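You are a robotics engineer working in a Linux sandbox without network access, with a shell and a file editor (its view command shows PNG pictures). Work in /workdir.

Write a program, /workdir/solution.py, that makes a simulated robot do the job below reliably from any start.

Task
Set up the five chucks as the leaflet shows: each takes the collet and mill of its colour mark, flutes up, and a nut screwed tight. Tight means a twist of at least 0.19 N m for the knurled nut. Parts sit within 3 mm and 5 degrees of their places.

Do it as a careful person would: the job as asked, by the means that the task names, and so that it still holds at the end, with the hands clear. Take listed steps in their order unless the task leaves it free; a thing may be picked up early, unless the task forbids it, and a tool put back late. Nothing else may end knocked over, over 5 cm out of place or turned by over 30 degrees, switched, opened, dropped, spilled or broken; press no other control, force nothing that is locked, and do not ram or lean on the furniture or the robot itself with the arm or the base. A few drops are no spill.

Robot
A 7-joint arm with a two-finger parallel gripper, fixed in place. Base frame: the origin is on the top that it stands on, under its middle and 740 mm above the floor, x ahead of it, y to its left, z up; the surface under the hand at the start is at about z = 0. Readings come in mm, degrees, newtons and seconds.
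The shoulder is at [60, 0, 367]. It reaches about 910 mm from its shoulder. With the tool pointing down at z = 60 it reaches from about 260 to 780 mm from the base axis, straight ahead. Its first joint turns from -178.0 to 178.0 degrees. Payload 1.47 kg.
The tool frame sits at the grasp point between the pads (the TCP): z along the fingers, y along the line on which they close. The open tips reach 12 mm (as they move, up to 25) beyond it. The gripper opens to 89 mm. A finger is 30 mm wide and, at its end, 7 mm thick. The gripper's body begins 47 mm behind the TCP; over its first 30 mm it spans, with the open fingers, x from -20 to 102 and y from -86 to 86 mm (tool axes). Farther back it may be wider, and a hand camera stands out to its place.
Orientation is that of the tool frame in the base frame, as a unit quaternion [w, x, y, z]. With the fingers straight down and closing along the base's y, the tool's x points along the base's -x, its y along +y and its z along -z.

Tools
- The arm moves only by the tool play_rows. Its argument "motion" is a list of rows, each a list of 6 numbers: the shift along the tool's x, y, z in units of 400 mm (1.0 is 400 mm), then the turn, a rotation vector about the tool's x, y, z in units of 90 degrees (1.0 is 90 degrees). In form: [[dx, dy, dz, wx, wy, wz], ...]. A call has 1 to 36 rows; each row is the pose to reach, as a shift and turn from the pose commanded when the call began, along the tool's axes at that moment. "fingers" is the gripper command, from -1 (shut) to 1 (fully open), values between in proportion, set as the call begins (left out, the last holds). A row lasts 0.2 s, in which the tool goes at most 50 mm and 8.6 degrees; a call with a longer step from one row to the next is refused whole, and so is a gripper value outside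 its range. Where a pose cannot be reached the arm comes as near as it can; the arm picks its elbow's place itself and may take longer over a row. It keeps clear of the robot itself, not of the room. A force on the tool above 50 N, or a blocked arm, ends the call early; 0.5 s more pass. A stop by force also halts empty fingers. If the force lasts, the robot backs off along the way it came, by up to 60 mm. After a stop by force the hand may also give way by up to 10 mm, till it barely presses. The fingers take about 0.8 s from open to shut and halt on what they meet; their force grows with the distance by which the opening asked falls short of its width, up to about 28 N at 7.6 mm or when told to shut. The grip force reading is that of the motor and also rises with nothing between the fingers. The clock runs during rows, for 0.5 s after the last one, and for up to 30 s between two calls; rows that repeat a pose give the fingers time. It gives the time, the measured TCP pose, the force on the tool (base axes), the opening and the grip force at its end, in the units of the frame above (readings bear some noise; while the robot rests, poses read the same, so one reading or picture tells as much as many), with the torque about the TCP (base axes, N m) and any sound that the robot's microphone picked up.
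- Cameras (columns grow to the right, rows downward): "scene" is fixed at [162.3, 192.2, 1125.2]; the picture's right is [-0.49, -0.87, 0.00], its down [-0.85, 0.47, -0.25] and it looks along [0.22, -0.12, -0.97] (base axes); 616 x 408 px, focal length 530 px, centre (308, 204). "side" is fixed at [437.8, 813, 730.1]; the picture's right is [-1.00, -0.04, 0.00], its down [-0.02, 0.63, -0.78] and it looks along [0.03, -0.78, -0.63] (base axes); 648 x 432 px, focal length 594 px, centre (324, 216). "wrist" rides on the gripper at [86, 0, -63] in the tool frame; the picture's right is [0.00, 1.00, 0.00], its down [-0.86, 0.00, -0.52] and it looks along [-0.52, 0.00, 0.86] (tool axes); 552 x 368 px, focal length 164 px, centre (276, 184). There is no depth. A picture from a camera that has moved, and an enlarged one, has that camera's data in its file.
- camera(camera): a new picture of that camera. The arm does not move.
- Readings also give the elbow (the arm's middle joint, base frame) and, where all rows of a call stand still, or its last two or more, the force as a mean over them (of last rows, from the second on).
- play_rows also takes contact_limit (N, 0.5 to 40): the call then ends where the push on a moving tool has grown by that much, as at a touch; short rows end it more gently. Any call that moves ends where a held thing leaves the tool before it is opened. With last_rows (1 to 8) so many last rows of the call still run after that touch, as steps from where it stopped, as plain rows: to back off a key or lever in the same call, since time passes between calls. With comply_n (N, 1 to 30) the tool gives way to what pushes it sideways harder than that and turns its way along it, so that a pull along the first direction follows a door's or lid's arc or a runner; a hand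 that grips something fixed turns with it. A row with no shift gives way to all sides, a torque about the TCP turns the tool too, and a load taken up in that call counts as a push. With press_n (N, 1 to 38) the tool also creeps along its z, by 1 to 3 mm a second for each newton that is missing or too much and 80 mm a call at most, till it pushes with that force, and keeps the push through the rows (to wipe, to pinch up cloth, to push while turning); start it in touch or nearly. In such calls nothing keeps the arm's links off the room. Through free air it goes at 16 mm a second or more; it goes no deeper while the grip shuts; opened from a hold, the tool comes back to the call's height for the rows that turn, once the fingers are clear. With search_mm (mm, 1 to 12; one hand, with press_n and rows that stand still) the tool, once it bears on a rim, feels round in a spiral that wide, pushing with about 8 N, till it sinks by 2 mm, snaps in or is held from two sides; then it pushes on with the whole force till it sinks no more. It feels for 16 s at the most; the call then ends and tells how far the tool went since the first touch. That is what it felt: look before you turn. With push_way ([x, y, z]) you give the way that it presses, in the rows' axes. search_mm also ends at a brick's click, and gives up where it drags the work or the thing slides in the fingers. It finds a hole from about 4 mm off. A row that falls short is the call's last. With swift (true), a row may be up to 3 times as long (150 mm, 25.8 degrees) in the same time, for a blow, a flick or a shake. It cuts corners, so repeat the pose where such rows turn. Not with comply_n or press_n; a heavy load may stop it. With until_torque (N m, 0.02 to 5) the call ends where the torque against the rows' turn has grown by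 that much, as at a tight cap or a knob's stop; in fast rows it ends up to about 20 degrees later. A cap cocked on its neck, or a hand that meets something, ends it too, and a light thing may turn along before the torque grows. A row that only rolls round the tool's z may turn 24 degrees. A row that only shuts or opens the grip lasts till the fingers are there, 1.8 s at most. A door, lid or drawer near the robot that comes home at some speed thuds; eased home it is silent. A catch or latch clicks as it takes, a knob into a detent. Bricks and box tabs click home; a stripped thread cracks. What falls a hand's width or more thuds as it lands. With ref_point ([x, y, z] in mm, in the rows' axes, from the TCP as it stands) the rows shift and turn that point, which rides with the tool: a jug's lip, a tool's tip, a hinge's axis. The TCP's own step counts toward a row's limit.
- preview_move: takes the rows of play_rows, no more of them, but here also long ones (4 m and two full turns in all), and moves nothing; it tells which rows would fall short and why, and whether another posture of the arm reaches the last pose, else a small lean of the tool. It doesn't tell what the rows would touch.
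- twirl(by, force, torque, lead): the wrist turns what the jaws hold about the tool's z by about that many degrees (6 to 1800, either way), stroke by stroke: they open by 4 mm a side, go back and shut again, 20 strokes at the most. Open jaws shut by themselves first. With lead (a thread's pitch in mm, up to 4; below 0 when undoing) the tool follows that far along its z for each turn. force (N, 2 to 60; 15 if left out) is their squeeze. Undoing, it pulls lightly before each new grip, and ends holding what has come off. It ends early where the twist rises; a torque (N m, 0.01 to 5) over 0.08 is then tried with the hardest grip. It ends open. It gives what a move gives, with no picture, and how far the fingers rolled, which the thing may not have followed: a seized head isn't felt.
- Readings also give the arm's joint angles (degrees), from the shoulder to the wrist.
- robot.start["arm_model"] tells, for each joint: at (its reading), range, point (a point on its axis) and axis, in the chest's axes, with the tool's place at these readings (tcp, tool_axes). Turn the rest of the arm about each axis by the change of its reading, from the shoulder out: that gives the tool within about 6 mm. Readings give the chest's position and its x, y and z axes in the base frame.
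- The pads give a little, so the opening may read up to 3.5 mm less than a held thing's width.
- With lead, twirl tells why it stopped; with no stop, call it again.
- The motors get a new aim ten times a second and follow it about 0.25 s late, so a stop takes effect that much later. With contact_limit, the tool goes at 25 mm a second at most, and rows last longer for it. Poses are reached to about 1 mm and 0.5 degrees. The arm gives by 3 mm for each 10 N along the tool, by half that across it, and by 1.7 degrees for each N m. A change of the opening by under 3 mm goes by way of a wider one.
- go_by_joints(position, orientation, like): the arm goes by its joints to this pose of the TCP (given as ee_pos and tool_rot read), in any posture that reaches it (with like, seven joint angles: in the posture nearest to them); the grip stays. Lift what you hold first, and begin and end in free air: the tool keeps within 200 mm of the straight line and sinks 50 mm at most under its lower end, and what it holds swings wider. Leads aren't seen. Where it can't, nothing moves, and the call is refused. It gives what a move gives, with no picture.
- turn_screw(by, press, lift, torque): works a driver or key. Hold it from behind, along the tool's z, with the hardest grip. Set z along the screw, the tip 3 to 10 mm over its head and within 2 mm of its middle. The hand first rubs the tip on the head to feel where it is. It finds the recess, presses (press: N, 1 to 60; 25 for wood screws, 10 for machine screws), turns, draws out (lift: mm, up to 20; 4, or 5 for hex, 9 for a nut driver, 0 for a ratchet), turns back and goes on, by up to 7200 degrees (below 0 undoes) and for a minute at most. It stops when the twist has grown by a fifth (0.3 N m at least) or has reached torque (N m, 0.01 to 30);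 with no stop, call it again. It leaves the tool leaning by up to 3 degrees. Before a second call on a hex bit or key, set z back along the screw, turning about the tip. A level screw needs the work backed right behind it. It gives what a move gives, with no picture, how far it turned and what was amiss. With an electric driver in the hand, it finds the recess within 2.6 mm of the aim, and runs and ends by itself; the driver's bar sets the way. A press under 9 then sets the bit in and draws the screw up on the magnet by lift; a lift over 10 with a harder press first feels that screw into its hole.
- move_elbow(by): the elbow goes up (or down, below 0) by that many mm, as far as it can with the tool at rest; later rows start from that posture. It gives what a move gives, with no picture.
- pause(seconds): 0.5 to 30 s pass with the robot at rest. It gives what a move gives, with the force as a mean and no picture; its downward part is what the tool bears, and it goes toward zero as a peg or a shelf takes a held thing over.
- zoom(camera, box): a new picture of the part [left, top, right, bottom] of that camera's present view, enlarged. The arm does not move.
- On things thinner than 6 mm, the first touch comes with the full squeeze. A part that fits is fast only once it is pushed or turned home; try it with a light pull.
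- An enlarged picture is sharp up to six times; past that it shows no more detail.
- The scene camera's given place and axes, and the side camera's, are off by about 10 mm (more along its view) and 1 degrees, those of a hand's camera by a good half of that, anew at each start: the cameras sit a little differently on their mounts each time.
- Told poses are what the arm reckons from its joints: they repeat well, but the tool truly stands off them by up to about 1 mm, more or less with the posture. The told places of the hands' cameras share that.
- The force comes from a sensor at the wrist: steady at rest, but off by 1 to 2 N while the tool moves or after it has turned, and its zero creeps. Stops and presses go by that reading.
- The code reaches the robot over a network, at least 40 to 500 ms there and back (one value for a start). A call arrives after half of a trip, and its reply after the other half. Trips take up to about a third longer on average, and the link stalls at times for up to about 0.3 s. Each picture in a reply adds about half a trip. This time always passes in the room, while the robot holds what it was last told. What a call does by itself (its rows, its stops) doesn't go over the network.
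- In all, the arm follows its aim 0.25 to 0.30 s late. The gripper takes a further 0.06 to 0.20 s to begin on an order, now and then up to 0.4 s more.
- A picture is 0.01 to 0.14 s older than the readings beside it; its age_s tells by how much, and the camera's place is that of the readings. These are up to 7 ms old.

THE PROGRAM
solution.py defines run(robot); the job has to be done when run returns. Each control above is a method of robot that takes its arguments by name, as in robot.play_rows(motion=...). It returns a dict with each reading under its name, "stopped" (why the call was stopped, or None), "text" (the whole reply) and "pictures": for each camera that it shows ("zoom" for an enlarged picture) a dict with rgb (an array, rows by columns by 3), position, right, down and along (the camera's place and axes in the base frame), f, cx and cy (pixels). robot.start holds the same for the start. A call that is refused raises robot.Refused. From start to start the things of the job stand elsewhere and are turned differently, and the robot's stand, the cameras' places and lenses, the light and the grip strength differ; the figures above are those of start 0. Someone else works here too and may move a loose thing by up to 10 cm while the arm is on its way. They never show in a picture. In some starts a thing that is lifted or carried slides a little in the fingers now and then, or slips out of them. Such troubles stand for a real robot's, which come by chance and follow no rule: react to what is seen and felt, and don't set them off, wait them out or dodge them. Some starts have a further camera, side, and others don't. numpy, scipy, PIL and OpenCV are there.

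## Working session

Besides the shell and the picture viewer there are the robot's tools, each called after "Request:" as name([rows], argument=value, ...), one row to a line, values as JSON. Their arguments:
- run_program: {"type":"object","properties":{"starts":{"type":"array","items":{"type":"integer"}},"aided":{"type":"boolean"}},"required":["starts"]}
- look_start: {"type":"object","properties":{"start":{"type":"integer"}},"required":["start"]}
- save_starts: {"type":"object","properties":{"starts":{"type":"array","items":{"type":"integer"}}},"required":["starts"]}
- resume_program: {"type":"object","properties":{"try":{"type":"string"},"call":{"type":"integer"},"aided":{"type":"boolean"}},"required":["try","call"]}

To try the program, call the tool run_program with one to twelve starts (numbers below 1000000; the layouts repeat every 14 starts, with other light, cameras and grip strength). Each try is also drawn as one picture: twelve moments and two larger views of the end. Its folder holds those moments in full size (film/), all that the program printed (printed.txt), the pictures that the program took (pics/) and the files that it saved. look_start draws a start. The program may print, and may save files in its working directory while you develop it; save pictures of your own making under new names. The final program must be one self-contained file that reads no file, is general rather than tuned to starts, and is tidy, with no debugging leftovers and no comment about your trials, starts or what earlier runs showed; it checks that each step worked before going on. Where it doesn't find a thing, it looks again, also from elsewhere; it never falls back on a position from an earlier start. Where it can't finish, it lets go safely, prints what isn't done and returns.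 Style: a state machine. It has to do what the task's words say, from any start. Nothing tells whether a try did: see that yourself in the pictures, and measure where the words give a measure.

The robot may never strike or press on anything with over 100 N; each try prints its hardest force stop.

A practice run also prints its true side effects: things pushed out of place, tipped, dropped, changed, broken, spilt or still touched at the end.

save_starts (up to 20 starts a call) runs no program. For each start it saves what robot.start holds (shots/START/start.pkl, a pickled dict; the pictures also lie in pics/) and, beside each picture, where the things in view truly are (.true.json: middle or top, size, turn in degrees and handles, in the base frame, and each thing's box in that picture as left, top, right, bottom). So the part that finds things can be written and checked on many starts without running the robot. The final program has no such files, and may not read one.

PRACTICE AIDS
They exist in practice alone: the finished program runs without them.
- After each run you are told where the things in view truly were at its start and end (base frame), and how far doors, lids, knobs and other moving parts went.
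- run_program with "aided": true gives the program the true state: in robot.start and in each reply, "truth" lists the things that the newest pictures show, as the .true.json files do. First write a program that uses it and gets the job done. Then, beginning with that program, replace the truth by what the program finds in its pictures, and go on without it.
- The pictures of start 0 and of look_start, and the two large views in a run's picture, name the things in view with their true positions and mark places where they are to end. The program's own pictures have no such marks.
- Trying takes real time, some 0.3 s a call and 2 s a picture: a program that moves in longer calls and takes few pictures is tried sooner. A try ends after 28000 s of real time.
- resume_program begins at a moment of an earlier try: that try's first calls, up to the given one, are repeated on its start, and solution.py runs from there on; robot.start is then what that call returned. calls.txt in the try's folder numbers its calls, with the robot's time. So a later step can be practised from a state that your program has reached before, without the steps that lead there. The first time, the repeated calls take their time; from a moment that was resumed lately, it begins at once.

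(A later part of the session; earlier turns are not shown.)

Request:
run_program(starts=[200,201,202,203,204,205,206,207,208,209])

```text
start 200: the program ran to its end; ended at 1203 s after 648 calls; force stops 0; side effects: none; picture: runs/028_start200/film.png
truly, at the start (base frame, mm): chuck setting block middle [400.0, 64.0, 46.0], turned -136.0 degrees; red-topped collet middle [517.0, 0.0, 20.0], turned 40.0 degrees; red-banded mill middle [624.0, 337.0, 47.0], turned -135.0 degrees; yellow-topped collet middle [534.0, 448.0, 20.0], turned -3.0 degrees; yellow-banded mill middle [783.0, 179.0, 41.0], turned -135.0 degrees; green-topped collet middle [789.0, 20.0, 20.0], turned 90.0 degrees; green-banded mill middle [704.0, 258.0, 51.0], turned -135.0 degrees; blue-topped collet middle [624.0, 102.0, 20.0], turned 10.0 degrees; blue-banded mill middle [664.0, 298.0, 43.0], turned -135.0 degrees; white-topped collet middle [849.0, 263.0, 20.0], turned 50.0 degrees; white-banded mill middle [743.0, 219.0, 48.0], turned -135.0 degrees; knurled nut middle [175.0, -105.0, 19.0], turned -134.0 degrees; knurled nut middle [188.0, 70.0, 11.0], turned -125.0 degrees; knurled nut middle [369.0, -294.0, 11.0], turned 103.0 degrees; knurled nut middle [399.0, -96.0, 11.0], turned -30.0 degrees; knurled nut middle [272.0, -322.0, 16.0], turned 125.0 degrees
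truly, at the end (base frame, mm): chuck setting block middle [400.0, 64.0, 46.0], turned -136.0 degrees; red-topped collet middle [518.0, 179.0, 82.0], turned 50.0 degrees; red-banded mill middle [518.0, 179.0, 104.0], turned -129.0 degrees; yellow-topped collet middle [459.0, 121.0, 82.0], turned -49.0 degrees; yellow-banded mill middle [460.0, 121.0, 98.0], turned -135.0 degrees; green-topped collet middle [400.0, 64.0, 82.0], turned 68.0 degrees; green-banded mill middle [400.0, 64.0, 108.0], turned -158.0 degrees; blue-topped collet middle [341.0, 7.0, 82.0], turned 17.0 degrees; blue-banded mill middle [341.0, 7.0, 100.0], turned -158.0 degrees; white-topped collet middle [282.0, -50.0, 82.0], turned 143.0 degrees; white-banded mill middle [283.0, -50.0, 105.0], turned -67.0 degrees; knurled nut middle [459.0, 121.0, 91.0], turned 42.0 degrees; knurled nut middle [517.0, 178.0, 92.0], turned 25.0 degrees; knurled nut middle [341.0, 7.0, 92.0], turned 142.0 degrees; knurled nut middle [400.0, 64.0, 92.0], turned 136.0 degrees; knurled nut middle [282.0, -50.0, 91.0], turned -46.0 degrees
carry: the collet of the blue chuck has left the fingers
carry: a move by the joints ended early (the held thing left the tool; the commanded pose is now the measured one)
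approach: the nut of the white chuck rests otherwise than was thought

start 201: the program ran to its end; ended at 1078 s after 595 calls; force stops 0; side effects: none; picture: runs/028_start201/film.png
truly, at the start (base frame, mm): chuck setting block middle [348.0, 27.0, 46.0], turned 46.0 degrees; red-topped collet middle [451.0, -46.0, 20.0], turned 95.0 degrees; red-banded mill middle [595.0, 285.0, 47.0], turned -131.0 degrees; yellow-topped collet middle [297.0, 215.0, 20.0], turned 16.0 degrees; yellow-banded mill middle [764.0, 137.0, 41.0], turned -131.0 degrees; green-topped collet middle [868.0, 123.0, 20.0], turned -83.0 degrees; green-banded mill middle [680.0, 211.0, 51.0], turned -131.0 degrees; blue-topped collet middle [460.0, 324.0, 20.0], turned 136.0 degrees; blue-banded mill middle [638.0, 248.0, 43.0], turned -131.0 degrees; white-topped collet middle [627.0, 151.0, 25.0], turned -131.0 degrees; white-banded mill middle [722.0, 174.0, 48.0], turned -131.0 degrees; knurled nut middle [138.0, -152.0, 19.0], turned -135.0 degrees; knurled nut middle [111.0, -239.0, 19.0], turned -135.0 degrees; knurled nut middle [248.0, 156.0, 11.0], turned -56.0 degrees; knurled nut middle [135.0, -433.0, 11.0], turned 60.0 degrees; knurled nut middle [368.0, -410.0, 11.0], turned 120.0 degrees
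truly, at the end (base frame, mm): chuck setting block middle [348.0, 27.0, 46.0], turned 46.0 degrees; red-topped collet middle [235.0, -91.0, 82.0], turned -45.0 degrees; red-banded mill middle [235.0, -91.0, 104.0], turned 34.0 degrees; yellow-topped collet middle [291.0, -33.0, 82.0], turned 33.0 degrees; yellow-banded mill middle [291.0, -33.0, 98.0], turned -23.0 degrees; green-topped collet middle [348.0, 26.0, 82.0], turned 166.0 degrees; green-banded mill middle [348.0, 26.0, 108.0], turned -145.0 degrees; blue-topped collet middle [404.0, 86.0, 82.0], turned 146.0 degrees; blue-banded mill middle [405.0, 86.0, 100.0], turned -154.0 degrees; white-topped collet middle [462.0, 145.0, 82.0], turned -147.0 degrees; white-banded mill middle [462.0, 145.0, 105.0], turned -152.0 degrees; knurled nut middle [461.0, 145.0, 91.0], turned 107.0 degrees; knurled nut middle [405.0, 86.0, 92.0], turned 85.0 degrees; knurled nut middle [348.0, 27.0, 91.0], turned 68.0 degrees; knurled nut middle [291.0, -32.0, 91.0], turned -115.0 degrees; knurled nut middle [234.0, -91.0, 91.0], turned 114.0 degrees
grasp: the hand met something on its way to the nut of the blue chuck
grasp: the hand met something on its way to the nut of the blue chuck

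start 202: the program ran to its end; ended at 973 s after 552 calls; force stops 0; side effects: none; picture: runs/028_start202/film.png
truly, at the start (base frame, mm): chuck setting block middle [388.0, 61.0, 46.0], turned -134.0 degrees; red-topped collet middle [617.0, 144.0, 20.0], turned 122.0 degrees; red-banded mill middle [624.0, 337.0, 47.0], turned -135.0 degrees; yellow-topped collet middle [360.0, 256.0, 20.0], turned -47.0 degrees; yellow-banded mill middle [783.0, 179.0, 41.0], turned -135.0 degrees; green-topped collet middle [776.0, 62.0, 20.0], turned -60.0 degrees; green-banded mill middle [704.0, 258.0, 51.0], turned -135.0 degrees; blue-topped collet middle [517.0, 374.0, 20.0], turned 17.0 degrees; blue-banded mill middle [664.0, 298.0, 43.0], turned -135.0 degrees; white-topped collet middle [866.0, 100.0, 20.0], turned 35.0 degrees; white-banded mill middle [743.0, 219.0, 48.0], turned -135.0 degrees; knurled nut middle [364.0, -127.0, 11.0], turned -47.0 degrees; knurled nut middle [107.0, -199.0, 19.0], turned -140.0 degrees; knurled nut middle [187.0, -334.0, 17.0], turned -44.0 degrees; knurled nut middle [369.0, -304.0, 11.0], turned 53.0 degrees; knurled nut middle [250.0, -246.0, 19.0], turned -140.0 degrees
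truly, at the end (base frame, mm): chuck setting block middle [388.0, 61.0, 46.0], turned -134.0 degrees; red-topped collet middle [501.0, 179.0, 82.0], turned 91.0 degrees; red-banded mill middle [501.0, 179.0, 104.0], turned -150.0 degrees; yellow-topped collet middle [445.0, 120.0, 82.0], turned -79.0 degrees; yellow-banded mill middle [445.0, 120.0, 98.0], turned -135.0 degrees; green-topped collet middle [388.0, 61.0, 82.0], turned 108.0 degrees; green-banded mill middle [388.0, 61.0, 108.0], turned -135.0 degrees; blue-topped collet middle [331.0, 2.0, 82.0], turned -2.0 degrees; blue-banded mill middle [331.0, 2.0, 100.0], turned -152.0 degrees; white-topped collet middle [274.0, -57.0, 82.0], turned 143.0 degrees; white-banded mill middle [274.0, -56.0, 105.0], turned -45.0 degrees; knurled nut middle [388.0, 61.0, 92.0], turned 109.0 degrees; knurled nut middle [502.0, 179.0, 92.0], turned 161.0 degrees; knurled nut middle [331.0, 2.0, 92.0], turned -179.0 degrees; knurled nut middle [445.0, 120.0, 91.0], turned -180.0 degrees; knurled nut middle [274.0, -57.0, 92.0], turned 93.0 degrees
grasp: the fingers did not close on the collet of the green chuck
approach: the nut of the blue chuck rests otherwise than was thought

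start 203: the program ran to its end; ended at 1022 s after 548 calls; force stops 0; side effects: none; picture: runs/028_start203/film.png
truly, at the start (base frame, mm): chuck setting block middle [400.0, 53.0, 46.0], turned -135.0 degrees; red-topped collet middle [434.0, 334.0, 20.0], turned 102.0 degrees; red-banded mill middle [624.0, 337.0, 47.0], turned -135.0 degrees; yellow-topped collet middle [390.0, 213.0, 20.0], turned -68.0 degrees; yellow-banded mill middle [783.0, 179.0, 41.0], turned -135.0 degrees; green-topped collet middle [467.0, -48.0, 20.0], turned 124.0 degrees; green-banded mill middle [704.0, 258.0, 51.0], turned -135.0 degrees; blue-topped collet middle [597.0, 78.0, 20.0], turned -142.0 degrees; blue-banded mill middle [664.0, 298.0, 43.0], turned -135.0 degrees; white-topped collet middle [827.0, 269.0, 20.0], turned -25.0 degrees; white-banded mill middle [743.0, 219.0, 48.0], turned -135.0 degrees; knurled nut middle [174.0, -113.0, 19.0], turned -135.0 degrees; knurled nut middle [407.0, -321.0, 11.0], turned -128.0 degrees; knurled nut middle [275.0, 100.0, 11.0], turned 77.0 degrees; knurled nut middle [44.0, -297.0, 11.0], turned -121.0 degrees; knurled nut middle [279.0, -305.0, 18.0], turned -131.0 degrees
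truly, at the end (base frame, mm): chuck setting block middle [400.0, 53.0, 46.0], turned -135.0 degrees; red-topped collet middle [516.0, 169.0, 82.0], turned 71.0 degrees; red-banded mill middle [516.0, 169.0, 104.0], turned -150.0 degrees; yellow-topped collet middle [457.0, 111.0, 82.0], turned -94.0 degrees; yellow-banded mill middle [457.0, 111.0, 98.0], turned -135.0 degrees; green-topped collet middle [400.0, 53.0, 82.0], turned 106.0 degrees; green-banded mill middle [400.0, 53.0, 108.0], turned -158.0 degrees; blue-topped collet middle [342.0, -5.0, 82.0], turned -165.0 degrees; blue-banded mill middle [342.0, -5.0, 100.0], turned -158.0 degrees; white-topped collet middle [283.0, -63.0, 82.0], turned 64.0 degrees; white-banded mill middle [283.0, -62.0, 105.0], turned -53.0 degrees; knurled nut middle [400.0, 53.0, 92.0], turned 67.0 degrees; knurled nut middle [457.0, 111.0, 92.0], turned 97.0 degrees; knurled nut middle [515.0, 169.0, 92.0], turned -125.0 degrees; knurled nut middle [342.0, -5.0, 91.0], turned 151.0 degrees; knurled nut middle [284.0, -63.0, 92.0], turned 82.0 degrees
grasp: the fingers did not close on the collet of the yellow chuck
approach: the nut of the white chuck rests otherwise than was thought

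start 204: the program ran to its end; ended at 1083 s after 581 calls; force stops 0; side effects: none; picture: runs/028_start204/film.png
truly, at the start (base frame, mm): chuck setting block middle [243.0, -340.0, 46.0], turned -85.0 degrees; red-topped collet middle [357.0, -354.0, 20.0], turned -9.0 degrees; red-banded mill middle [193.0, 16.0, 47.0], turned -86.0 degrees; yellow-topped collet middle [112.0, -296.0, 20.0], turned -140.0 degrees; yellow-banded mill middle [417.0, 32.0, 41.0], turned -86.0 degrees; green-topped collet middle [532.0, -70.0, 20.0], turned -21.0 degrees; green-banded mill middle [305.0, 24.0, 51.0], turned -86.0 degrees; blue-topped collet middle [108.0, -148.0, 20.0], turned 32.0 degrees; blue-banded mill middle [249.0, 20.0, 43.0], turned -86.0 degrees; white-topped collet middle [482.0, 115.0, 20.0], turned -32.0 degrees; white-banded mill middle [361.0, 28.0, 48.0], turned -86.0 degrees; knurled nut middle [190.0, -614.0, 19.0], turned -92.0 degrees; knurled nut middle [410.0, -615.0, 16.0], turned 89.0 degrees; knurled nut middle [275.0, -616.0, 19.0], turned -92.0 degrees; knurled nut middle [224.0, -746.0, 16.0], turned 130.0 degrees; knurled nut middle [400.0, -727.0, 16.0], turned 87.0 degrees
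truly, at the end (base frame, mm): chuck setting block middle [243.0, -340.0, 46.0], turned -85.0 degrees; red-topped collet middle [229.0, -177.0, 82.0], turned -62.0 degrees; red-banded mill middle [230.0, -177.0, 104.0], turned -138.0 degrees; yellow-topped collet middle [237.0, -258.0, 82.0], turned -119.0 degrees; yellow-banded mill middle [237.0, -258.0, 98.0], turned -108.0 degrees; green-topped collet middle [243.0, -340.0, 82.0], turned -116.0 degrees; green-banded mill middle [243.0, -340.0, 108.0], turned 172.0 degrees; blue-topped collet middle [250.0, -422.0, 82.0], turned 54.0 degrees; blue-banded mill middle [250.0, -422.0, 100.0], turned -169.0 degrees; white-topped collet middle [257.0, -503.0, 82.0], turned -120.0 degrees; white-banded mill middle [257.0, -504.0, 105.0], turned 169.0 degrees; knurled nut middle [236.0, -258.0, 92.0], turned 12.0 degrees; knurled nut middle [249.0, -422.0, 91.0], turned 78.0 degrees; knurled nut middle [243.0, -340.0, 92.0], turned 72.0 degrees; knurled nut middle [256.0, -503.0, 92.0], turned -104.0 degrees; knurled nut middle [229.0, -176.0, 92.0], turned -124.0 degrees
approach: the nut of the blue chuck rests otherwise than was thought
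approach: the nut of the white chuck rests otherwise than was thought
approach: the nut of the red chuck rests otherwise than was thought

start 205: the program ran to its end; ended at 1011 s after 557 calls; force stops 0; side effects: none; picture: runs/028_start205/film.png
truly, at the start (base frame, mm): chuck setting block middle [351.0, 28.0, 46.0], turned -136.0 degrees; red-topped collet middle [538.0, 44.0, 20.0], turned 82.0 degrees; red-banded mill middle [589.0, 302.0, 47.0], turned -135.0 degrees; yellow-topped collet middle [473.0, 327.0, 20.0], turned 86.0 degrees; yellow-banded mill middle [747.0, 144.0, 41.0], turned -135.0 degrees; green-topped collet middle [474.0, -21.0, 20.0], turned -48.0 degrees; green-banded mill middle [668.0, 223.0, 51.0], turned -135.0 degrees; blue-topped collet middle [770.0, 13.0, 20.0], turned 59.0 degrees; blue-banded mill middle [629.0, 262.0, 43.0], turned -135.0 degrees; white-topped collet middle [761.0, 225.0, 20.0], turned -23.0 degrees; white-banded mill middle [708.0, 183.0, 48.0], turned -135.0 degrees; knurled nut middle [138.0, -152.0, 19.0], turned -135.0 degrees; knurled nut middle [73.0, -395.0, 11.0], turned 41.0 degrees; knurled nut middle [198.0, -212.0, 19.0], turned -135.0 degrees; knurled nut middle [332.0, -158.0, 11.0], turned -117.0 degrees; knurled nut middle [329.0, -371.0, 11.0], turned -58.0 degrees
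truly, at the end (base frame, mm): chuck setting block middle [351.0, 28.0, 46.0], turned -136.0 degrees; red-topped collet middle [469.0, 142.0, 82.0], turned 102.0 degrees; red-banded mill middle [469.0, 142.0, 104.0], turned -150.0 degrees; yellow-topped collet middle [410.0, 85.0, 82.0], turned 50.0 degrees; yellow-banded mill middle [410.0, 85.0, 98.0], turned -158.0 degrees; green-topped collet middle [351.0, 28.0, 82.0], turned -29.0 degrees; green-banded mill middle [351.0, 28.0, 108.0], turned -162.0 degrees; blue-topped collet middle [292.0, -28.0, 82.0], turned 83.0 degrees; blue-banded mill middle [292.0, -28.0, 100.0], turned -90.0 degrees; white-topped collet middle [232.0, -86.0, 82.0], turned -159.0 degrees; white-banded mill middle [232.0, -86.0, 105.0], turned 53.0 degrees; knurled nut middle [292.0, -29.0, 92.0], turned 103.0 degrees; knurled nut middle [351.0, 28.0, 92.0], turned -133.0 degrees; knurled nut middle [233.0, -86.0, 91.0], turned -155.0 degrees; knurled nut middle [409.0, 85.0, 91.0], turned -19.0 degrees; knurled nut middle [468.0, 142.0, 92.0], turned 166.0 degrees

start 206: the program ran to its end; ended at 850 s after 519 calls; force stops 0; side effects: none; picture: runs/028_start206/film.png
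truly, at the start (base frame, mm): chuck setting block middle [344.0, 36.0, 46.0], turned -122.0 degrees; red-topped collet middle [770.0, 8.0, 20.0], turned -67.0 degrees; red-banded mill middle [589.0, 302.0, 47.0], turned -135.0 degrees; yellow-topped collet middle [532.0, 245.0, 25.0], turned -135.0 degrees; yellow-banded mill middle [747.0, 144.0, 41.0], turned -135.0 degrees; green-topped collet middle [572.0, 206.0, 25.0], turned -135.0 degrees; green-banded mill middle [668.0, 223.0, 51.0], turned -135.0 degrees; blue-topped collet middle [790.0, 234.0, 20.0], turned 143.0 degrees; blue-banded mill middle [629.0, 262.0, 43.0], turned -135.0 degrees; white-topped collet middle [507.0, 314.0, 20.0], turned -11.0 degrees; white-banded mill middle [708.0, 183.0, 48.0], turned -135.0 degrees; knurled nut middle [110.0, -167.0, 19.0], turned -130.0 degrees; knurled nut middle [92.0, -255.0, 19.0], turned -130.0 degrees; knurled nut middle [198.0, -287.0, 19.0], turned 31.0 degrees; knurled nut middle [132.0, -408.0, 11.0], turned -17.0 degrees; knurled nut middle [302.0, -386.0, 11.0], turned 58.0 degrees
truly, at the end (base frame, mm): chuck setting block middle [344.0, 36.0, 46.0], turned -122.0 degrees; red-topped collet middle [430.0, 176.0, 82.0], turned 41.0 degrees; red-banded mill middle [430.0, 176.0, 104.0], turned -128.0 degrees; yellow-topped collet middle [387.0, 106.0, 82.0], turned -99.0 degrees; yellow-banded mill middle [387.0, 106.0, 98.0], turned -128.0 degrees; green-topped collet middle [344.0, 37.0, 82.0], turned -153.0 degrees; green-banded mill middle [344.0, 37.0, 108.0], turned -143.0 degrees; blue-topped collet middle [301.0, -33.0, 82.0], turned -123.0 degrees; blue-banded mill middle [301.0, -33.0, 100.0], turned -165.0 degrees; white-topped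 collet middle [258.0, -103.0, 82.0], turned 80.0 degrees; white-banded mill middle [258.0, -103.0, 105.0], turned -157.0 degrees; knurled nut middle [257.0, -103.0, 92.0], turned 116.0 degrees; knurled nut middle [344.0, 36.0, 92.0], turned 95.0 degrees; knurled nut middle [387.0, 106.0, 92.0], turned -126.0 degrees; knurled nut middle [430.0, 176.0, 92.0], turned -155.0 degrees; knurled nut middle [300.0, -34.0, 92.0], turned -89.0 degrees

start 207: the program ran to its end; ended at 1140 s after 549 calls; force stops 0; side effects: none; picture: runs/028_start207/film.png
truly, at the start (base frame, mm): chuck setting block middle [337.0, 21.0, 46.0], turned -132.0 degrees; red-topped collet middle [529.0, 61.0, 20.0], turned 149.0 degrees; red-banded mill middle [589.0, 302.0, 47.0], turned -135.0 degrees; yellow-topped collet middle [789.0, 255.0, 20.0], turned -156.0 degrees; yellow-banded mill middle [747.0, 144.0, 41.0], turned -135.0 degrees; green-topped collet middle [414.0, -59.0, 20.0], turned 52.0 degrees; green-banded mill middle [668.0, 223.0, 51.0], turned -135.0 degrees; blue-topped collet middle [324.0, 196.0, 20.0], turned 75.0 degrees; blue-banded mill middle [629.0, 262.0, 43.0], turned -135.0 degrees; white-topped collet middle [415.0, 285.0, 20.0], turned -153.0 degrees; white-banded mill middle [708.0, 183.0, 48.0], turned -135.0 degrees; knurled nut middle [138.0, -152.0, 19.0], turned -135.0 degrees; knurled nut middle [353.0, -381.0, 11.0], turned 17.0 degrees; knurled nut middle [361.0, -140.0, 11.0], turned 75.0 degrees; knurled nut middle [205.0, -451.0, 11.0], turned -1.0 degrees; knurled nut middle [219.0, -302.0, 19.0], turned 167.0 degrees
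truly, at the end (base frame, mm): chuck setting block middle [337.0, 21.0, 46.0], turned -132.0 degrees; red-topped collet middle [446.0, 144.0, 82.0], turned 175.0 degrees; red-banded mill middle [446.0, 144.0, 104.0], turned -158.0 degrees; yellow-topped collet middle [392.0, 82.0, 82.0], turned 126.0 degrees; yellow-banded mill middle [392.0, 82.0, 98.0], turned -157.0 degrees; green-topped collet middle [337.0, 21.0, 82.0], turned 78.0 degrees; green-banded mill middle [337.0, 21.0, 108.0], turned -150.0 degrees; blue-topped collet middle [283.0, -40.0, 82.0], turned 60.0 degrees; blue-banded mill middle [283.0, -40.0, 100.0], turned -128.0 degrees; white-topped collet middle [228.0, -101.0, 82.0], turned 11.0 degrees; white-banded mill middle [228.0, -101.0, 105.0], turned 69.0 degrees; knurled nut middle [228.0, -102.0, 91.0], turned -94.0 degrees; knurled nut middle [392.0, 82.0, 91.0], turned -124.0 degrees; knurled nut middle [337.0, 21.0, 92.0], turned -172.0 degrees; knurled nut middle [446.0, 144.0, 92.0], turned -158.0 degrees; knurled nut middle [283.0, -40.0, 92.0], turned 35.0 degrees
grasp: the fingers did not close on the collet of the white chuck

start 208: the program ran to its end; ended at 946 s after 516 calls; force stops 0; side effects: none; picture: runs/028_start208/film.png
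truly, at the start (base frame, mm): chuck setting block middle [399.0, 71.0, 46.0], turned -137.0 degrees; red-topped collet middle [828.0, 16.0, 20.0], turned -176.0 degrees; red-banded mill middle [621.0, 351.0, 47.0], turned -133.0 degrees; yellow-topped collet middle [597.0, 119.0, 20.0], turned -18.0 degrees; yellow-banded mill middle [785.0, 199.0, 41.0], turned -133.0 degrees; green-topped collet middle [325.0, 156.0, 20.0], turned 10.0 degrees; green-banded mill middle [703.0, 275.0, 51.0], turned -133.0 degrees; blue-topped collet middle [785.0, 54.0, 20.0], turned -142.0 degrees; blue-banded mill middle [662.0, 313.0, 43.0], turned -133.0 degrees; white-topped collet middle [551.0, 389.0, 20.0], turned 63.0 degrees; white-banded mill middle [744.0, 237.0, 48.0], turned -133.0 degrees; knurled nut middle [218.0, 72.0, 11.0], turned 101.0 degrees; knurled nut middle [131.0, -213.0, 19.0], turned -122.0 degrees; knurled nut middle [355.0, -135.0, 11.0], turned 48.0 degrees; knurled nut middle [386.0, -348.0, 11.0], turned 122.0 degrees; knurled nut middle [258.0, -418.0, 11.0], turned -91.0 degrees
truly, at the end (base frame, mm): chuck setting block middle [399.0, 71.0, 46.0], turned -137.0 degrees; red-topped collet middle [520.0, 182.0, 82.0], turned -109.0 degrees; red-banded mill middle [520.0, 182.0, 104.0], turned -148.0 degrees; yellow-topped collet middle [460.0, 127.0, 82.0], turned 25.0 degrees; yellow-banded mill middle [460.0, 127.0, 98.0], turned -125.0 degrees; green-topped collet middle [400.0, 71.0, 82.0], turned 2.0 degrees; green-banded mill middle [400.0, 71.0, 108.0], turned -178.0 degrees; blue-topped collet middle [340.0, 15.0, 82.0], turned 23.0 degrees; blue-banded mill middle [340.0, 16.0, 100.0], turned -156.0 degrees; white-topped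 collet middle [279.0, -40.0, 82.0], turned 143.0 degrees; white-banded mill middle [279.0, -40.0, 105.0], turned -35.0 degrees; knurled nut middle [339.0, 15.0, 92.0], turned -178.0 degrees; knurled nut middle [520.0, 182.0, 91.0], turned 162.0 degrees; knurled nut middle [279.0, -40.0, 92.0], turned -134.0 degrees; knurled nut middle [399.0, 71.0, 91.0], turned -88.0 degrees; knurled nut middle [460.0, 127.0, 92.0], turned 125.0 degrees

start 209: the program ran to its end; ended at 1062 s after 609 calls; force stops 0; side effects: none; picture: runs/028_start209/film.png
truly, at the start (base frame, mm): chuck setting block middle [370.0, -195.0, 46.0], turned 180.0 degrees; red-topped collet middle [528.0, -313.0, 20.0], turned 20.0 degrees; red-banded mill middle [730.0, -153.0, 47.0], turned 180.0 degrees; yellow-topped collet middle [476.0, -22.0, 20.0], turned -118.0 degrees; yellow-banded mill middle [730.0, -377.0, 41.0], turned 180.0 degrees; green-topped collet middle [295.0, -297.0, 20.0], turned -105.0 degrees; green-banded mill middle [730.0, -265.0, 51.0], turned 180.0 degrees; blue-topped collet middle [724.0, 32.0, 20.0], turned 48.0 degrees; blue-banded mill middle [730.0, -209.0, 43.0], turned 180.0 degrees; white-topped collet middle [650.0, -540.0, 20.0], turned 133.0 degrees; white-banded mill middle [730.0, -321.0, 48.0], turned 180.0 degrees; knurled nut middle [98.0, -175.0, 19.0], turned 176.0 degrees; knurled nut middle [15.0, -212.0, 19.0], turned 176.0 degrees; knurled nut middle [92.0, -260.0, 19.0], turned 176.0 degrees; knurled nut middle [-130.0, -306.0, 11.0], turned -165.0 degrees; knurled nut middle [23.0, -384.0, 17.0], turned -156.0 degrees
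truly, at the end (base frame, mm): chuck setting block middle [370.0, -195.0, 46.0], turned 180.0 degrees; red-topped collet middle [534.0, -195.0, 82.0], turned 19.0 degrees; red-banded mill middle [535.0, -195.0, 104.0], turned 137.0 degrees; yellow-topped collet middle [452.0, -196.0, 82.0], turned -138.0 degrees; yellow-banded mill middle [452.0, -196.0, 98.0], turned -175.0 degrees; green-topped collet middle [370.0, -196.0, 82.0], turned -90.0 degrees; green-banded mill middle [370.0, -196.0, 108.0], turned 163.0 degrees; blue-topped collet middle [288.0, -195.0, 82.0], turned -18.0 degrees; blue-banded mill middle [288.0, -195.0, 100.0], turned -158.0 degrees; white-topped collet middle [206.0, -195.0, 82.0], turned -75.0 degrees; white-banded mill middle [205.0, -195.0, 105.0], turned 23.0 degrees; knurled nut middle [206.0, -195.0, 92.0], turned -11.0 degrees; knurled nut middle [370.0, -195.0, 92.0], turned -25.0 degrees; knurled nut middle [288.0, -195.0, 91.0], turned -38.0 degrees; knurled nut middle [534.0, -195.0, 92.0], turned 66.0 degrees; knurled nut middle [452.0, -195.0, 92.0], turned 63.0 degrees
carry: a move by the joints ended early (the held thing left the tool; the commanded pose is now the measured one)
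approach: the nut of the yellow chuck rests otherwise than was thought
```

```bash
cd /workdir; ls runs | tail -15; ls runs/028_start200* ; ls runs/028_start200*/film; cmp solution.py /tmp/final_v1.py && echo same; wc -l solution.py
```

```text
027_start189
027_start190
027_start193
027_start194
027_start195
028_start200
028_start201
028_start202
028_start203
028_start204
028_start205
028_start206
028_start207
028_start208
028_start209
calls.txt
film
film.png
pics
printed.txt
solution.py
00_0s.png
01_43s.png
02_79s.png
03_154s.png
04_213s.png
05_279s.png
06_394s.png
07_503s.png
08_704s.png
09_968s.png
10_1075s.png
11_1203s.png
same
2481 solution.py
```

View /workdir/runs/028_start200/film.png

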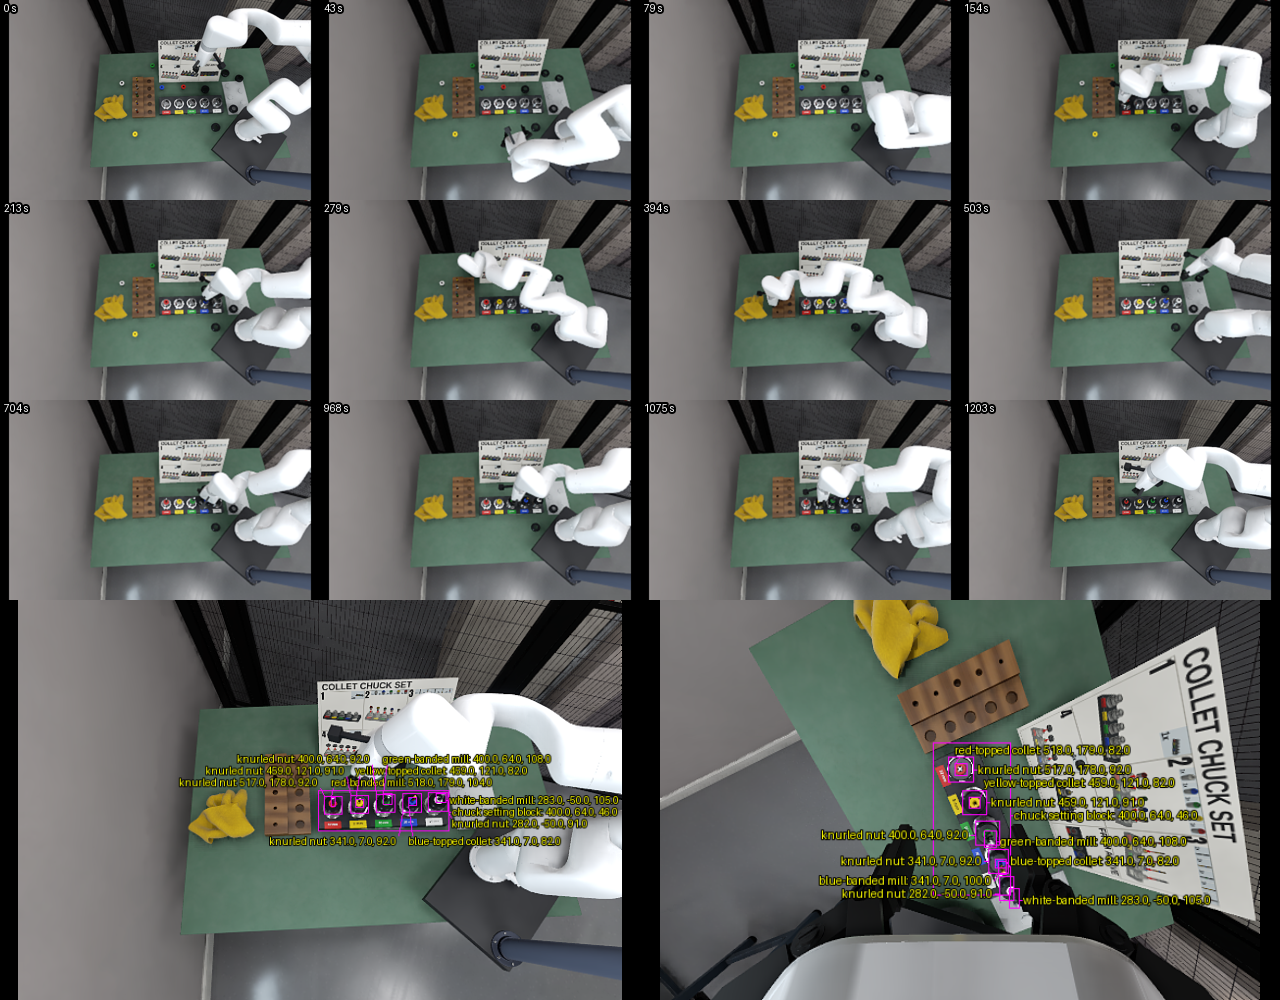

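```bash
cd /workdir; cat runs/028_start200/printed.txt; ls runs/028_start200/pics | tail -20; tail -20 runs/028_start200/calls.txt | cut -c1-200
```

```text
carry: the collet of the blue chuck has left the fingers
carry: a move by the joints ended early (the held thing left the tool; the commanded pose is now the measured one)
approach: the nut of the white chuck rests otherwise than was thought
570_zoom.json
570_zoom.png
585_zoom.json
585_zoom.png
592_zoom.json
592_zoom.png
596_zoom.json
596_zoom.png
597_zoom.json
597_zoom.png
636_zoom.json
636_zoom.png
651_zoom.json
651_zoom.png
658_zoom.json
658_zoom.png
662_zoom.json
662_zoom.png
663_zoom.json
663_zoom.png
629 1171.7 s play_rows
630 1173.0 s play_rows
631 1176.0 s play_rows
632 1176.9 s play_rows
633 1178.6 s play_rows
634 1181.5 s play_rows
635 1182.8 s play_rows
636 1185.8 s play_rows
637 1186.7 s play_rows
638 1188.5 s play_rows
639 1189.5 s play_rows
640 1193.2 s play_rows
641 1194.1 s play_rows
642 1195.0 s play_rows
643 1195.9 s play_rows
644 1196.7 s play_rows
645 1197.6 s play_rows
646 1199.2 s play_rows
647 1200.6 s play_rows
648 1202.4 s go_by_joints
```

```bash
cd /workdir; for s in 200 201 202 203 204 205 206 207 208 209; do echo $s $(ls runs/028_start$s/pics/*.png | wc -l) $(ls runs/028_start$s/pics/*.png | tail -6 | xargs -n1 basename); done; tail -5 runs/028_start200/calls.txt; grep -n "^def \|^class \|    def " solution.py | sed -n 1,260p
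```

```text
200 130 597_zoom.png 636_zoom.png 651_zoom.png 658_zoom.png 662_zoom.png 663_zoom.png
201 104 532_zoom.png 533_zoom.png 571_zoom.png 578_zoom.png 583_zoom.png 584_zoom.png
202 99 511_zoom.png 512_zoom.png 549_zoom.png 556_zoom.png 565_zoom.png 566_zoom.png
203 100 498_zoom.png 535_zoom.png 551_zoom.png 558_zoom.png 562_zoom.png 563_zoom.png
204 99 563_zoom.png 568_zoom.png 586_zoom.png 593_zoom.png 597_zoom.png 598_zoom.png
205 94 504_zoom.png 544_zoom.png 560_zoom.png 567_zoom.png 571_zoom.png 572_zoom.png
206 94 464_zoom.png 503_zoom.png 519_zoom.png 526_zoom.png 529_zoom.png 530_zoom.png
207 98 497_zoom.png 534_zoom.png 550_zoom.png 557_zoom.png 563_zoom.png 564_zoom.png
208 93 469_zoom.png 470_zoom.png 509_zoom.png 516_zoom.png 525_zoom.png 526_zoom.png
209 131 559_zoom.png 597_zoom.png 614_zoom.png 621_zoom.png 624_zoom.png 625_zoom.png
644 1196.7 s play_rows
645 1197.6 s play_rows
646 1199.2 s play_rows
647 1200.6 s play_rows
648 1202.4 s go_by_joints
24:class Trouble(Exception):
28:class NoWay(Trouble):
34:def unit(v):
38:def length(v):
42:def wrap(angle):
46:def bearing(y, x):
50:def angle_between(a, b):
54:def rot(axis, angle):
65:def turn(vector):
69:def turn_of(R):
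73:def swing(a, b):
78:def transposed(R):
82:def circle(radius, z, count=48):
87:def grid(xs, ys, zs):
91:def about(middle, step, count):
96:class Frame(NamedTuple):
102:    def flat(x, y, yaw=0., z=0.):
106:    def z(self):
109:    def point(self, v):
112:    def points(self, vs):
115:    def local(self, vs):
118:    def moved(self, shift):
121:    def pick(self, index):
124:    def inverse(self):
128:    def __matmul__(self, other):
132:class Solid(NamedTuple):
140:    def cylinder(frame, radius, bottom, top):
143:    def distance(self, points):
152:def distance_to(solids, points):
175:def link_frames(q):
192:def tool_at(q):
196:def drift(readings, errors):
201:def postures(tool, roll):
233:def nearest_posture(tool, q):
240:def plain_posture(azimuth, reach, height, lean=0., roll=0.):
248:def joint_margin(q):
252:def azimuth_of(point):
256:def reach_of(point):
260:def tip_reach(opening):
265:def beads(start, end, radius, end_radius=None):
288:def finger_spheres(opening):
298:def hand_spheres(opening, load=None):
303:def gap(frame, spheres, solids):
308:def arm_gap(frames, solids):
313:def self_gap(frames):
331:class Space(NamedTuple):
341:    def gaps(self, q):
347:    def tolls(self, qs):
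351:class Router:
357:    def __init__(self, space, start, goal):
361:    def clear(self, qs):
368:    def leg_cost(self, a, b):
374:    def stopovers(self):
390:    def find(self):
411:def cheapest_route(costs, legs):
424:def short_legs(a, b):
434:class Arm:
437:    def __init__(self, robot):
443:    def read(self, reply):
453:    def cramped(self):
456:    def call(self, control, goal, **arguments):
467:    def line(self, goal, step=35., turn_step=8., opening=None, **options):
477:    def move(self, goal, **options):
481:    def roll(self, angle, step, lead=0., **options):
493:    def grip(self, opening):
496:    def feel_down(self, width):
502:    def rest(self):
505:    def go_by_joints(self, start, goal):
518:    def travel(self, goal, space):
551:def shade_of(colour):
555:def tones_of(rgb):
559:def mat_pixels(rgb):
565:class Mount:
572:    def __init__(self):
576:    def compare(self, camera, tool):
579:    def on_hand(self):
582:    def true(self, view, error):
586:    def correct(self, views):
592:class View:
595:    def __init__(self, picture, arm=None, gain=1.):
605:    def rgb(self):
608:    def project(self, points, camera=None):
612:    def on_level(self, pixels, z):
618:    def mask(self, shades):
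631:    def past_hand(self):
645:    def blot(self, image, points):
651:    def change(self, former):
660:    def sees(self, points, screens=()):
667:    def shows(self, shades, points):
671:class Eyes:
674:    def __init__(self, arm):
679:    def view(self, picture):
685:    def whole(self):
690:    def zoom(self, middle, share):
696:    def on(self, points, margin=0.):
704:def sample(image, pixels):
713:def hides(solid, eye, points):
724:def votes(views, shades, points, screens=()):
734:def flat_frames(poses):
738:def match(views, pattern, frames, screens=()):
744:def search(score, poses, steps, keep=30, rounds=7):
754:def blobs(view, shades, z, least, most):
763:class Edge(NamedTuple):
774:def trace(view, frame, edge, reach, screens):
803:def align(start, spread, sightings, reaches, screens=()):
814:        def misses(trial):
823:        def residuals(trial):
840:def rim(half_x, half_y, z):
846:def slab_pattern(shade, half_x, half_y, z):
862:def leaflet_solids(frame):
868:def tray_solids(frame):
873:def block_solids(frame):
882:def panel_edges():
889:def label_edges():
897:def mat_outline(views):
910:def find_top(views):
915:def spots(top, pitch, z=0.):
921:def find_fixture(views, top, pattern, screens, turns=180):
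928:def find_block(views, screens):
930:    def labels(frames):
935:    def score(frames):
951:def fit_block(views, block, screens, reaches, mount=None, least_share=.1):
953:    def sightings(values):
971:def fit_leaflet(views, leaflet):
972:    def sightings(values):
979:def find_cloth(views, top, screens):
993:class Bench:
996:    def __init__(self, wide_views, views, former=None):
1012:    def add_rack_step(self, mills):
1019:    def holes(self):
1024:    def chuck(self, colour, z=0.):
1027:    def block_stands(self, view, screens):
1032:        def share(points, amiss):
1043:    def covers(self):
1048:    def unseen(self, views, detail):
1059:    def inset(self, places):
1063:    def toll(self, places):
1067:    def solids(self):
1070:    def walls(self):
1080:    def headroom(self):
1085:    def level(self, point):
1097:def facing(frames, eye):
1103:def arc(radius, z, half_angle, count):
1107:def round_edge(points, inside, shade):
1111:def outline(view, frame, rings, shade):
1118:def flanks(view, frame, radius, heights, shade):
1125:def drum(radius, bottom, top, scale):
1132:def tones_along(view, frames, lines, screens):
1139:class Part:
1153:    def __init__(self, colour):
1163:    def __str__(self):
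1166:    def rims(self, frame, margin=0.):
1171:    def solid(self):
1174:    def spheres(self, frame):
1178:    def on_chuck(self):
1181:    def tilt(self):
1184:    def lose(self):
1188:    def grip(self, lean=0., higher=0.):
1204:    def rest(self, tilt, yaw=0.):
1209:    def rests(self):
1212:    def tipped(self, frame, tilt):
1216:    def score(self, views, frames, screens=(), pattern=None, doubt=.002):
1237:    def mark_size(self, slant):
1241:    def spot(self, views, frames, reach, pitch, screens=(), doubt=.002):
1250:    def refit(self, views, frame):
1254:    def locate(self, views, frame, reach):
1264:    def locate_held(self, views, frame):
1276:    def seated(self, views, seat):
1281:    def contrast(self, views, frames, screens):
1296:    def likeness(self, views, frames, screens):
1299:    def evidence(self, views, frame, screens):
1303:    def leanings(self, upright, flat, askew):
1307:    def guess(self, views, marks, tilts, screens):
1319:    def examine(self, views, near, solids, screens):
1342:    def fit(self, views, frame, spread, screens=(), reach=4, rounds=1):
1350:        def placed(values):
1353:        def sightings(values):
1363:class Collet(Part):
1371:    def leanings(self, upright, flat, askew):
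1374:    def edges(self, view, frame):
1390:class Mill(Part):
1395:    def __init__(self, colour):
1404:    def pattern(self):
1409:    def seated(self, views, seat):
1416:    def likeness(self, views, frames, screens):
1427:    def mark_size(self, slant):
1430:    def edges(self, view, frame):
1436:class Bores(Part):
1440:    def edges(self, view, frame):
1448:    def share(self, views, frame):
1452:class Nut(Part):
1460:    def __init__(self, colour):
1466:    def rests(self):
1469:    def locate_held(self, views, frame):
1473:    def evidence(self, views, frame, screens):
1476:    def leanings(self, upright, flat, askew):
1479:    def refit(self, views, frame):
1486:    def edges(self, view, frame):
1491:def changes(views, former_views, bench, known):
1511:def peaks(image, sheet, size, count):
1518:class Finder:
1521:    def __init__(self, views, bench):
1526:    def leads(self, part):
1533:    def places(self, part):
1544:    def candidates(self, part):
1578:class Plan(NamedTuple):
1586:class Transfer(NamedTuple):
1597:def posture_cost(q):
1605:def usable(q):
1609:def crowding(gaps, least, ample):
1614:def hand_cost(tools, spheres, solids):
1628:def choose(tools, costs, solids, stroke=0.):
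1665:def round_about(frame, grip, pitch):
1671:def step_back(tools, grip):
1676:def behind_finger(tools, point, opening):
1682:def lowest_tip(part, grip):
1687:def plan_pick(part, grip, solids, slack=0):
1715:def plan_place(part, grip, target, rise, solids, strokes=(0,)):
1732:def release_height(part, grip):
1737:def plan_insert(part, grip, chuck, solids):
1745:def parking_places(near, bench, solids):
1758:def can_stand(part, grip):
1762:def plan_park(part, grip, upright, places, solids):
1777:def grips(part):
1790:def holds_true(part, lean, higher):
1797:def plan_transfer(part, bench, solids):
1825:def plan_nudge(part, solids):
1840:def shoves(part):
1853:def plan_shove(part, bench, solids):
1881:def plan_look(points, distance, slants, headings, rolls, solids, screens):
1911:class State(Enum):
1933:class Look(NamedTuple):
1940:def stations(mat, offset):
1951:class Job:
1954:    def __init__(self, robot):
1969:    def run(self):
1981:    def things(self, without=None):
1985:    def obstacles(self):
1988:    def go(self, posture):
1996:    def look_at(self, points, distance, slants, headings, rolls, margin=0.):
2009:    def back_out(self):
2015:    def holding(self):
2018:    def look_in_hand(self, view, tolerance=0.):
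2024:    def let_go(self, frame):
2028:    def over(self, foot, axis=UP):
2033:    def lower(self, foot, axis=UP):
2042:    def seat(self, part):
2045:    def at_seat(self, part):
2048:    def lost_over_chuck(self, part):
2051:    def fresh_leads(self, finder, part):
2062:    def look_closely(self, part, near):
2074:    def adopt(self, part, frame):
2082:    def seen_on_chuck(self, part):
2087:    def track_down(self, part, leads):
2108:    def find_parts(self, missing):
2121:    def survey(self):
2140:    def calibrate(self):
2152:    def map(self):
2169:    def search(self):
2192:    def waiting(self):
```

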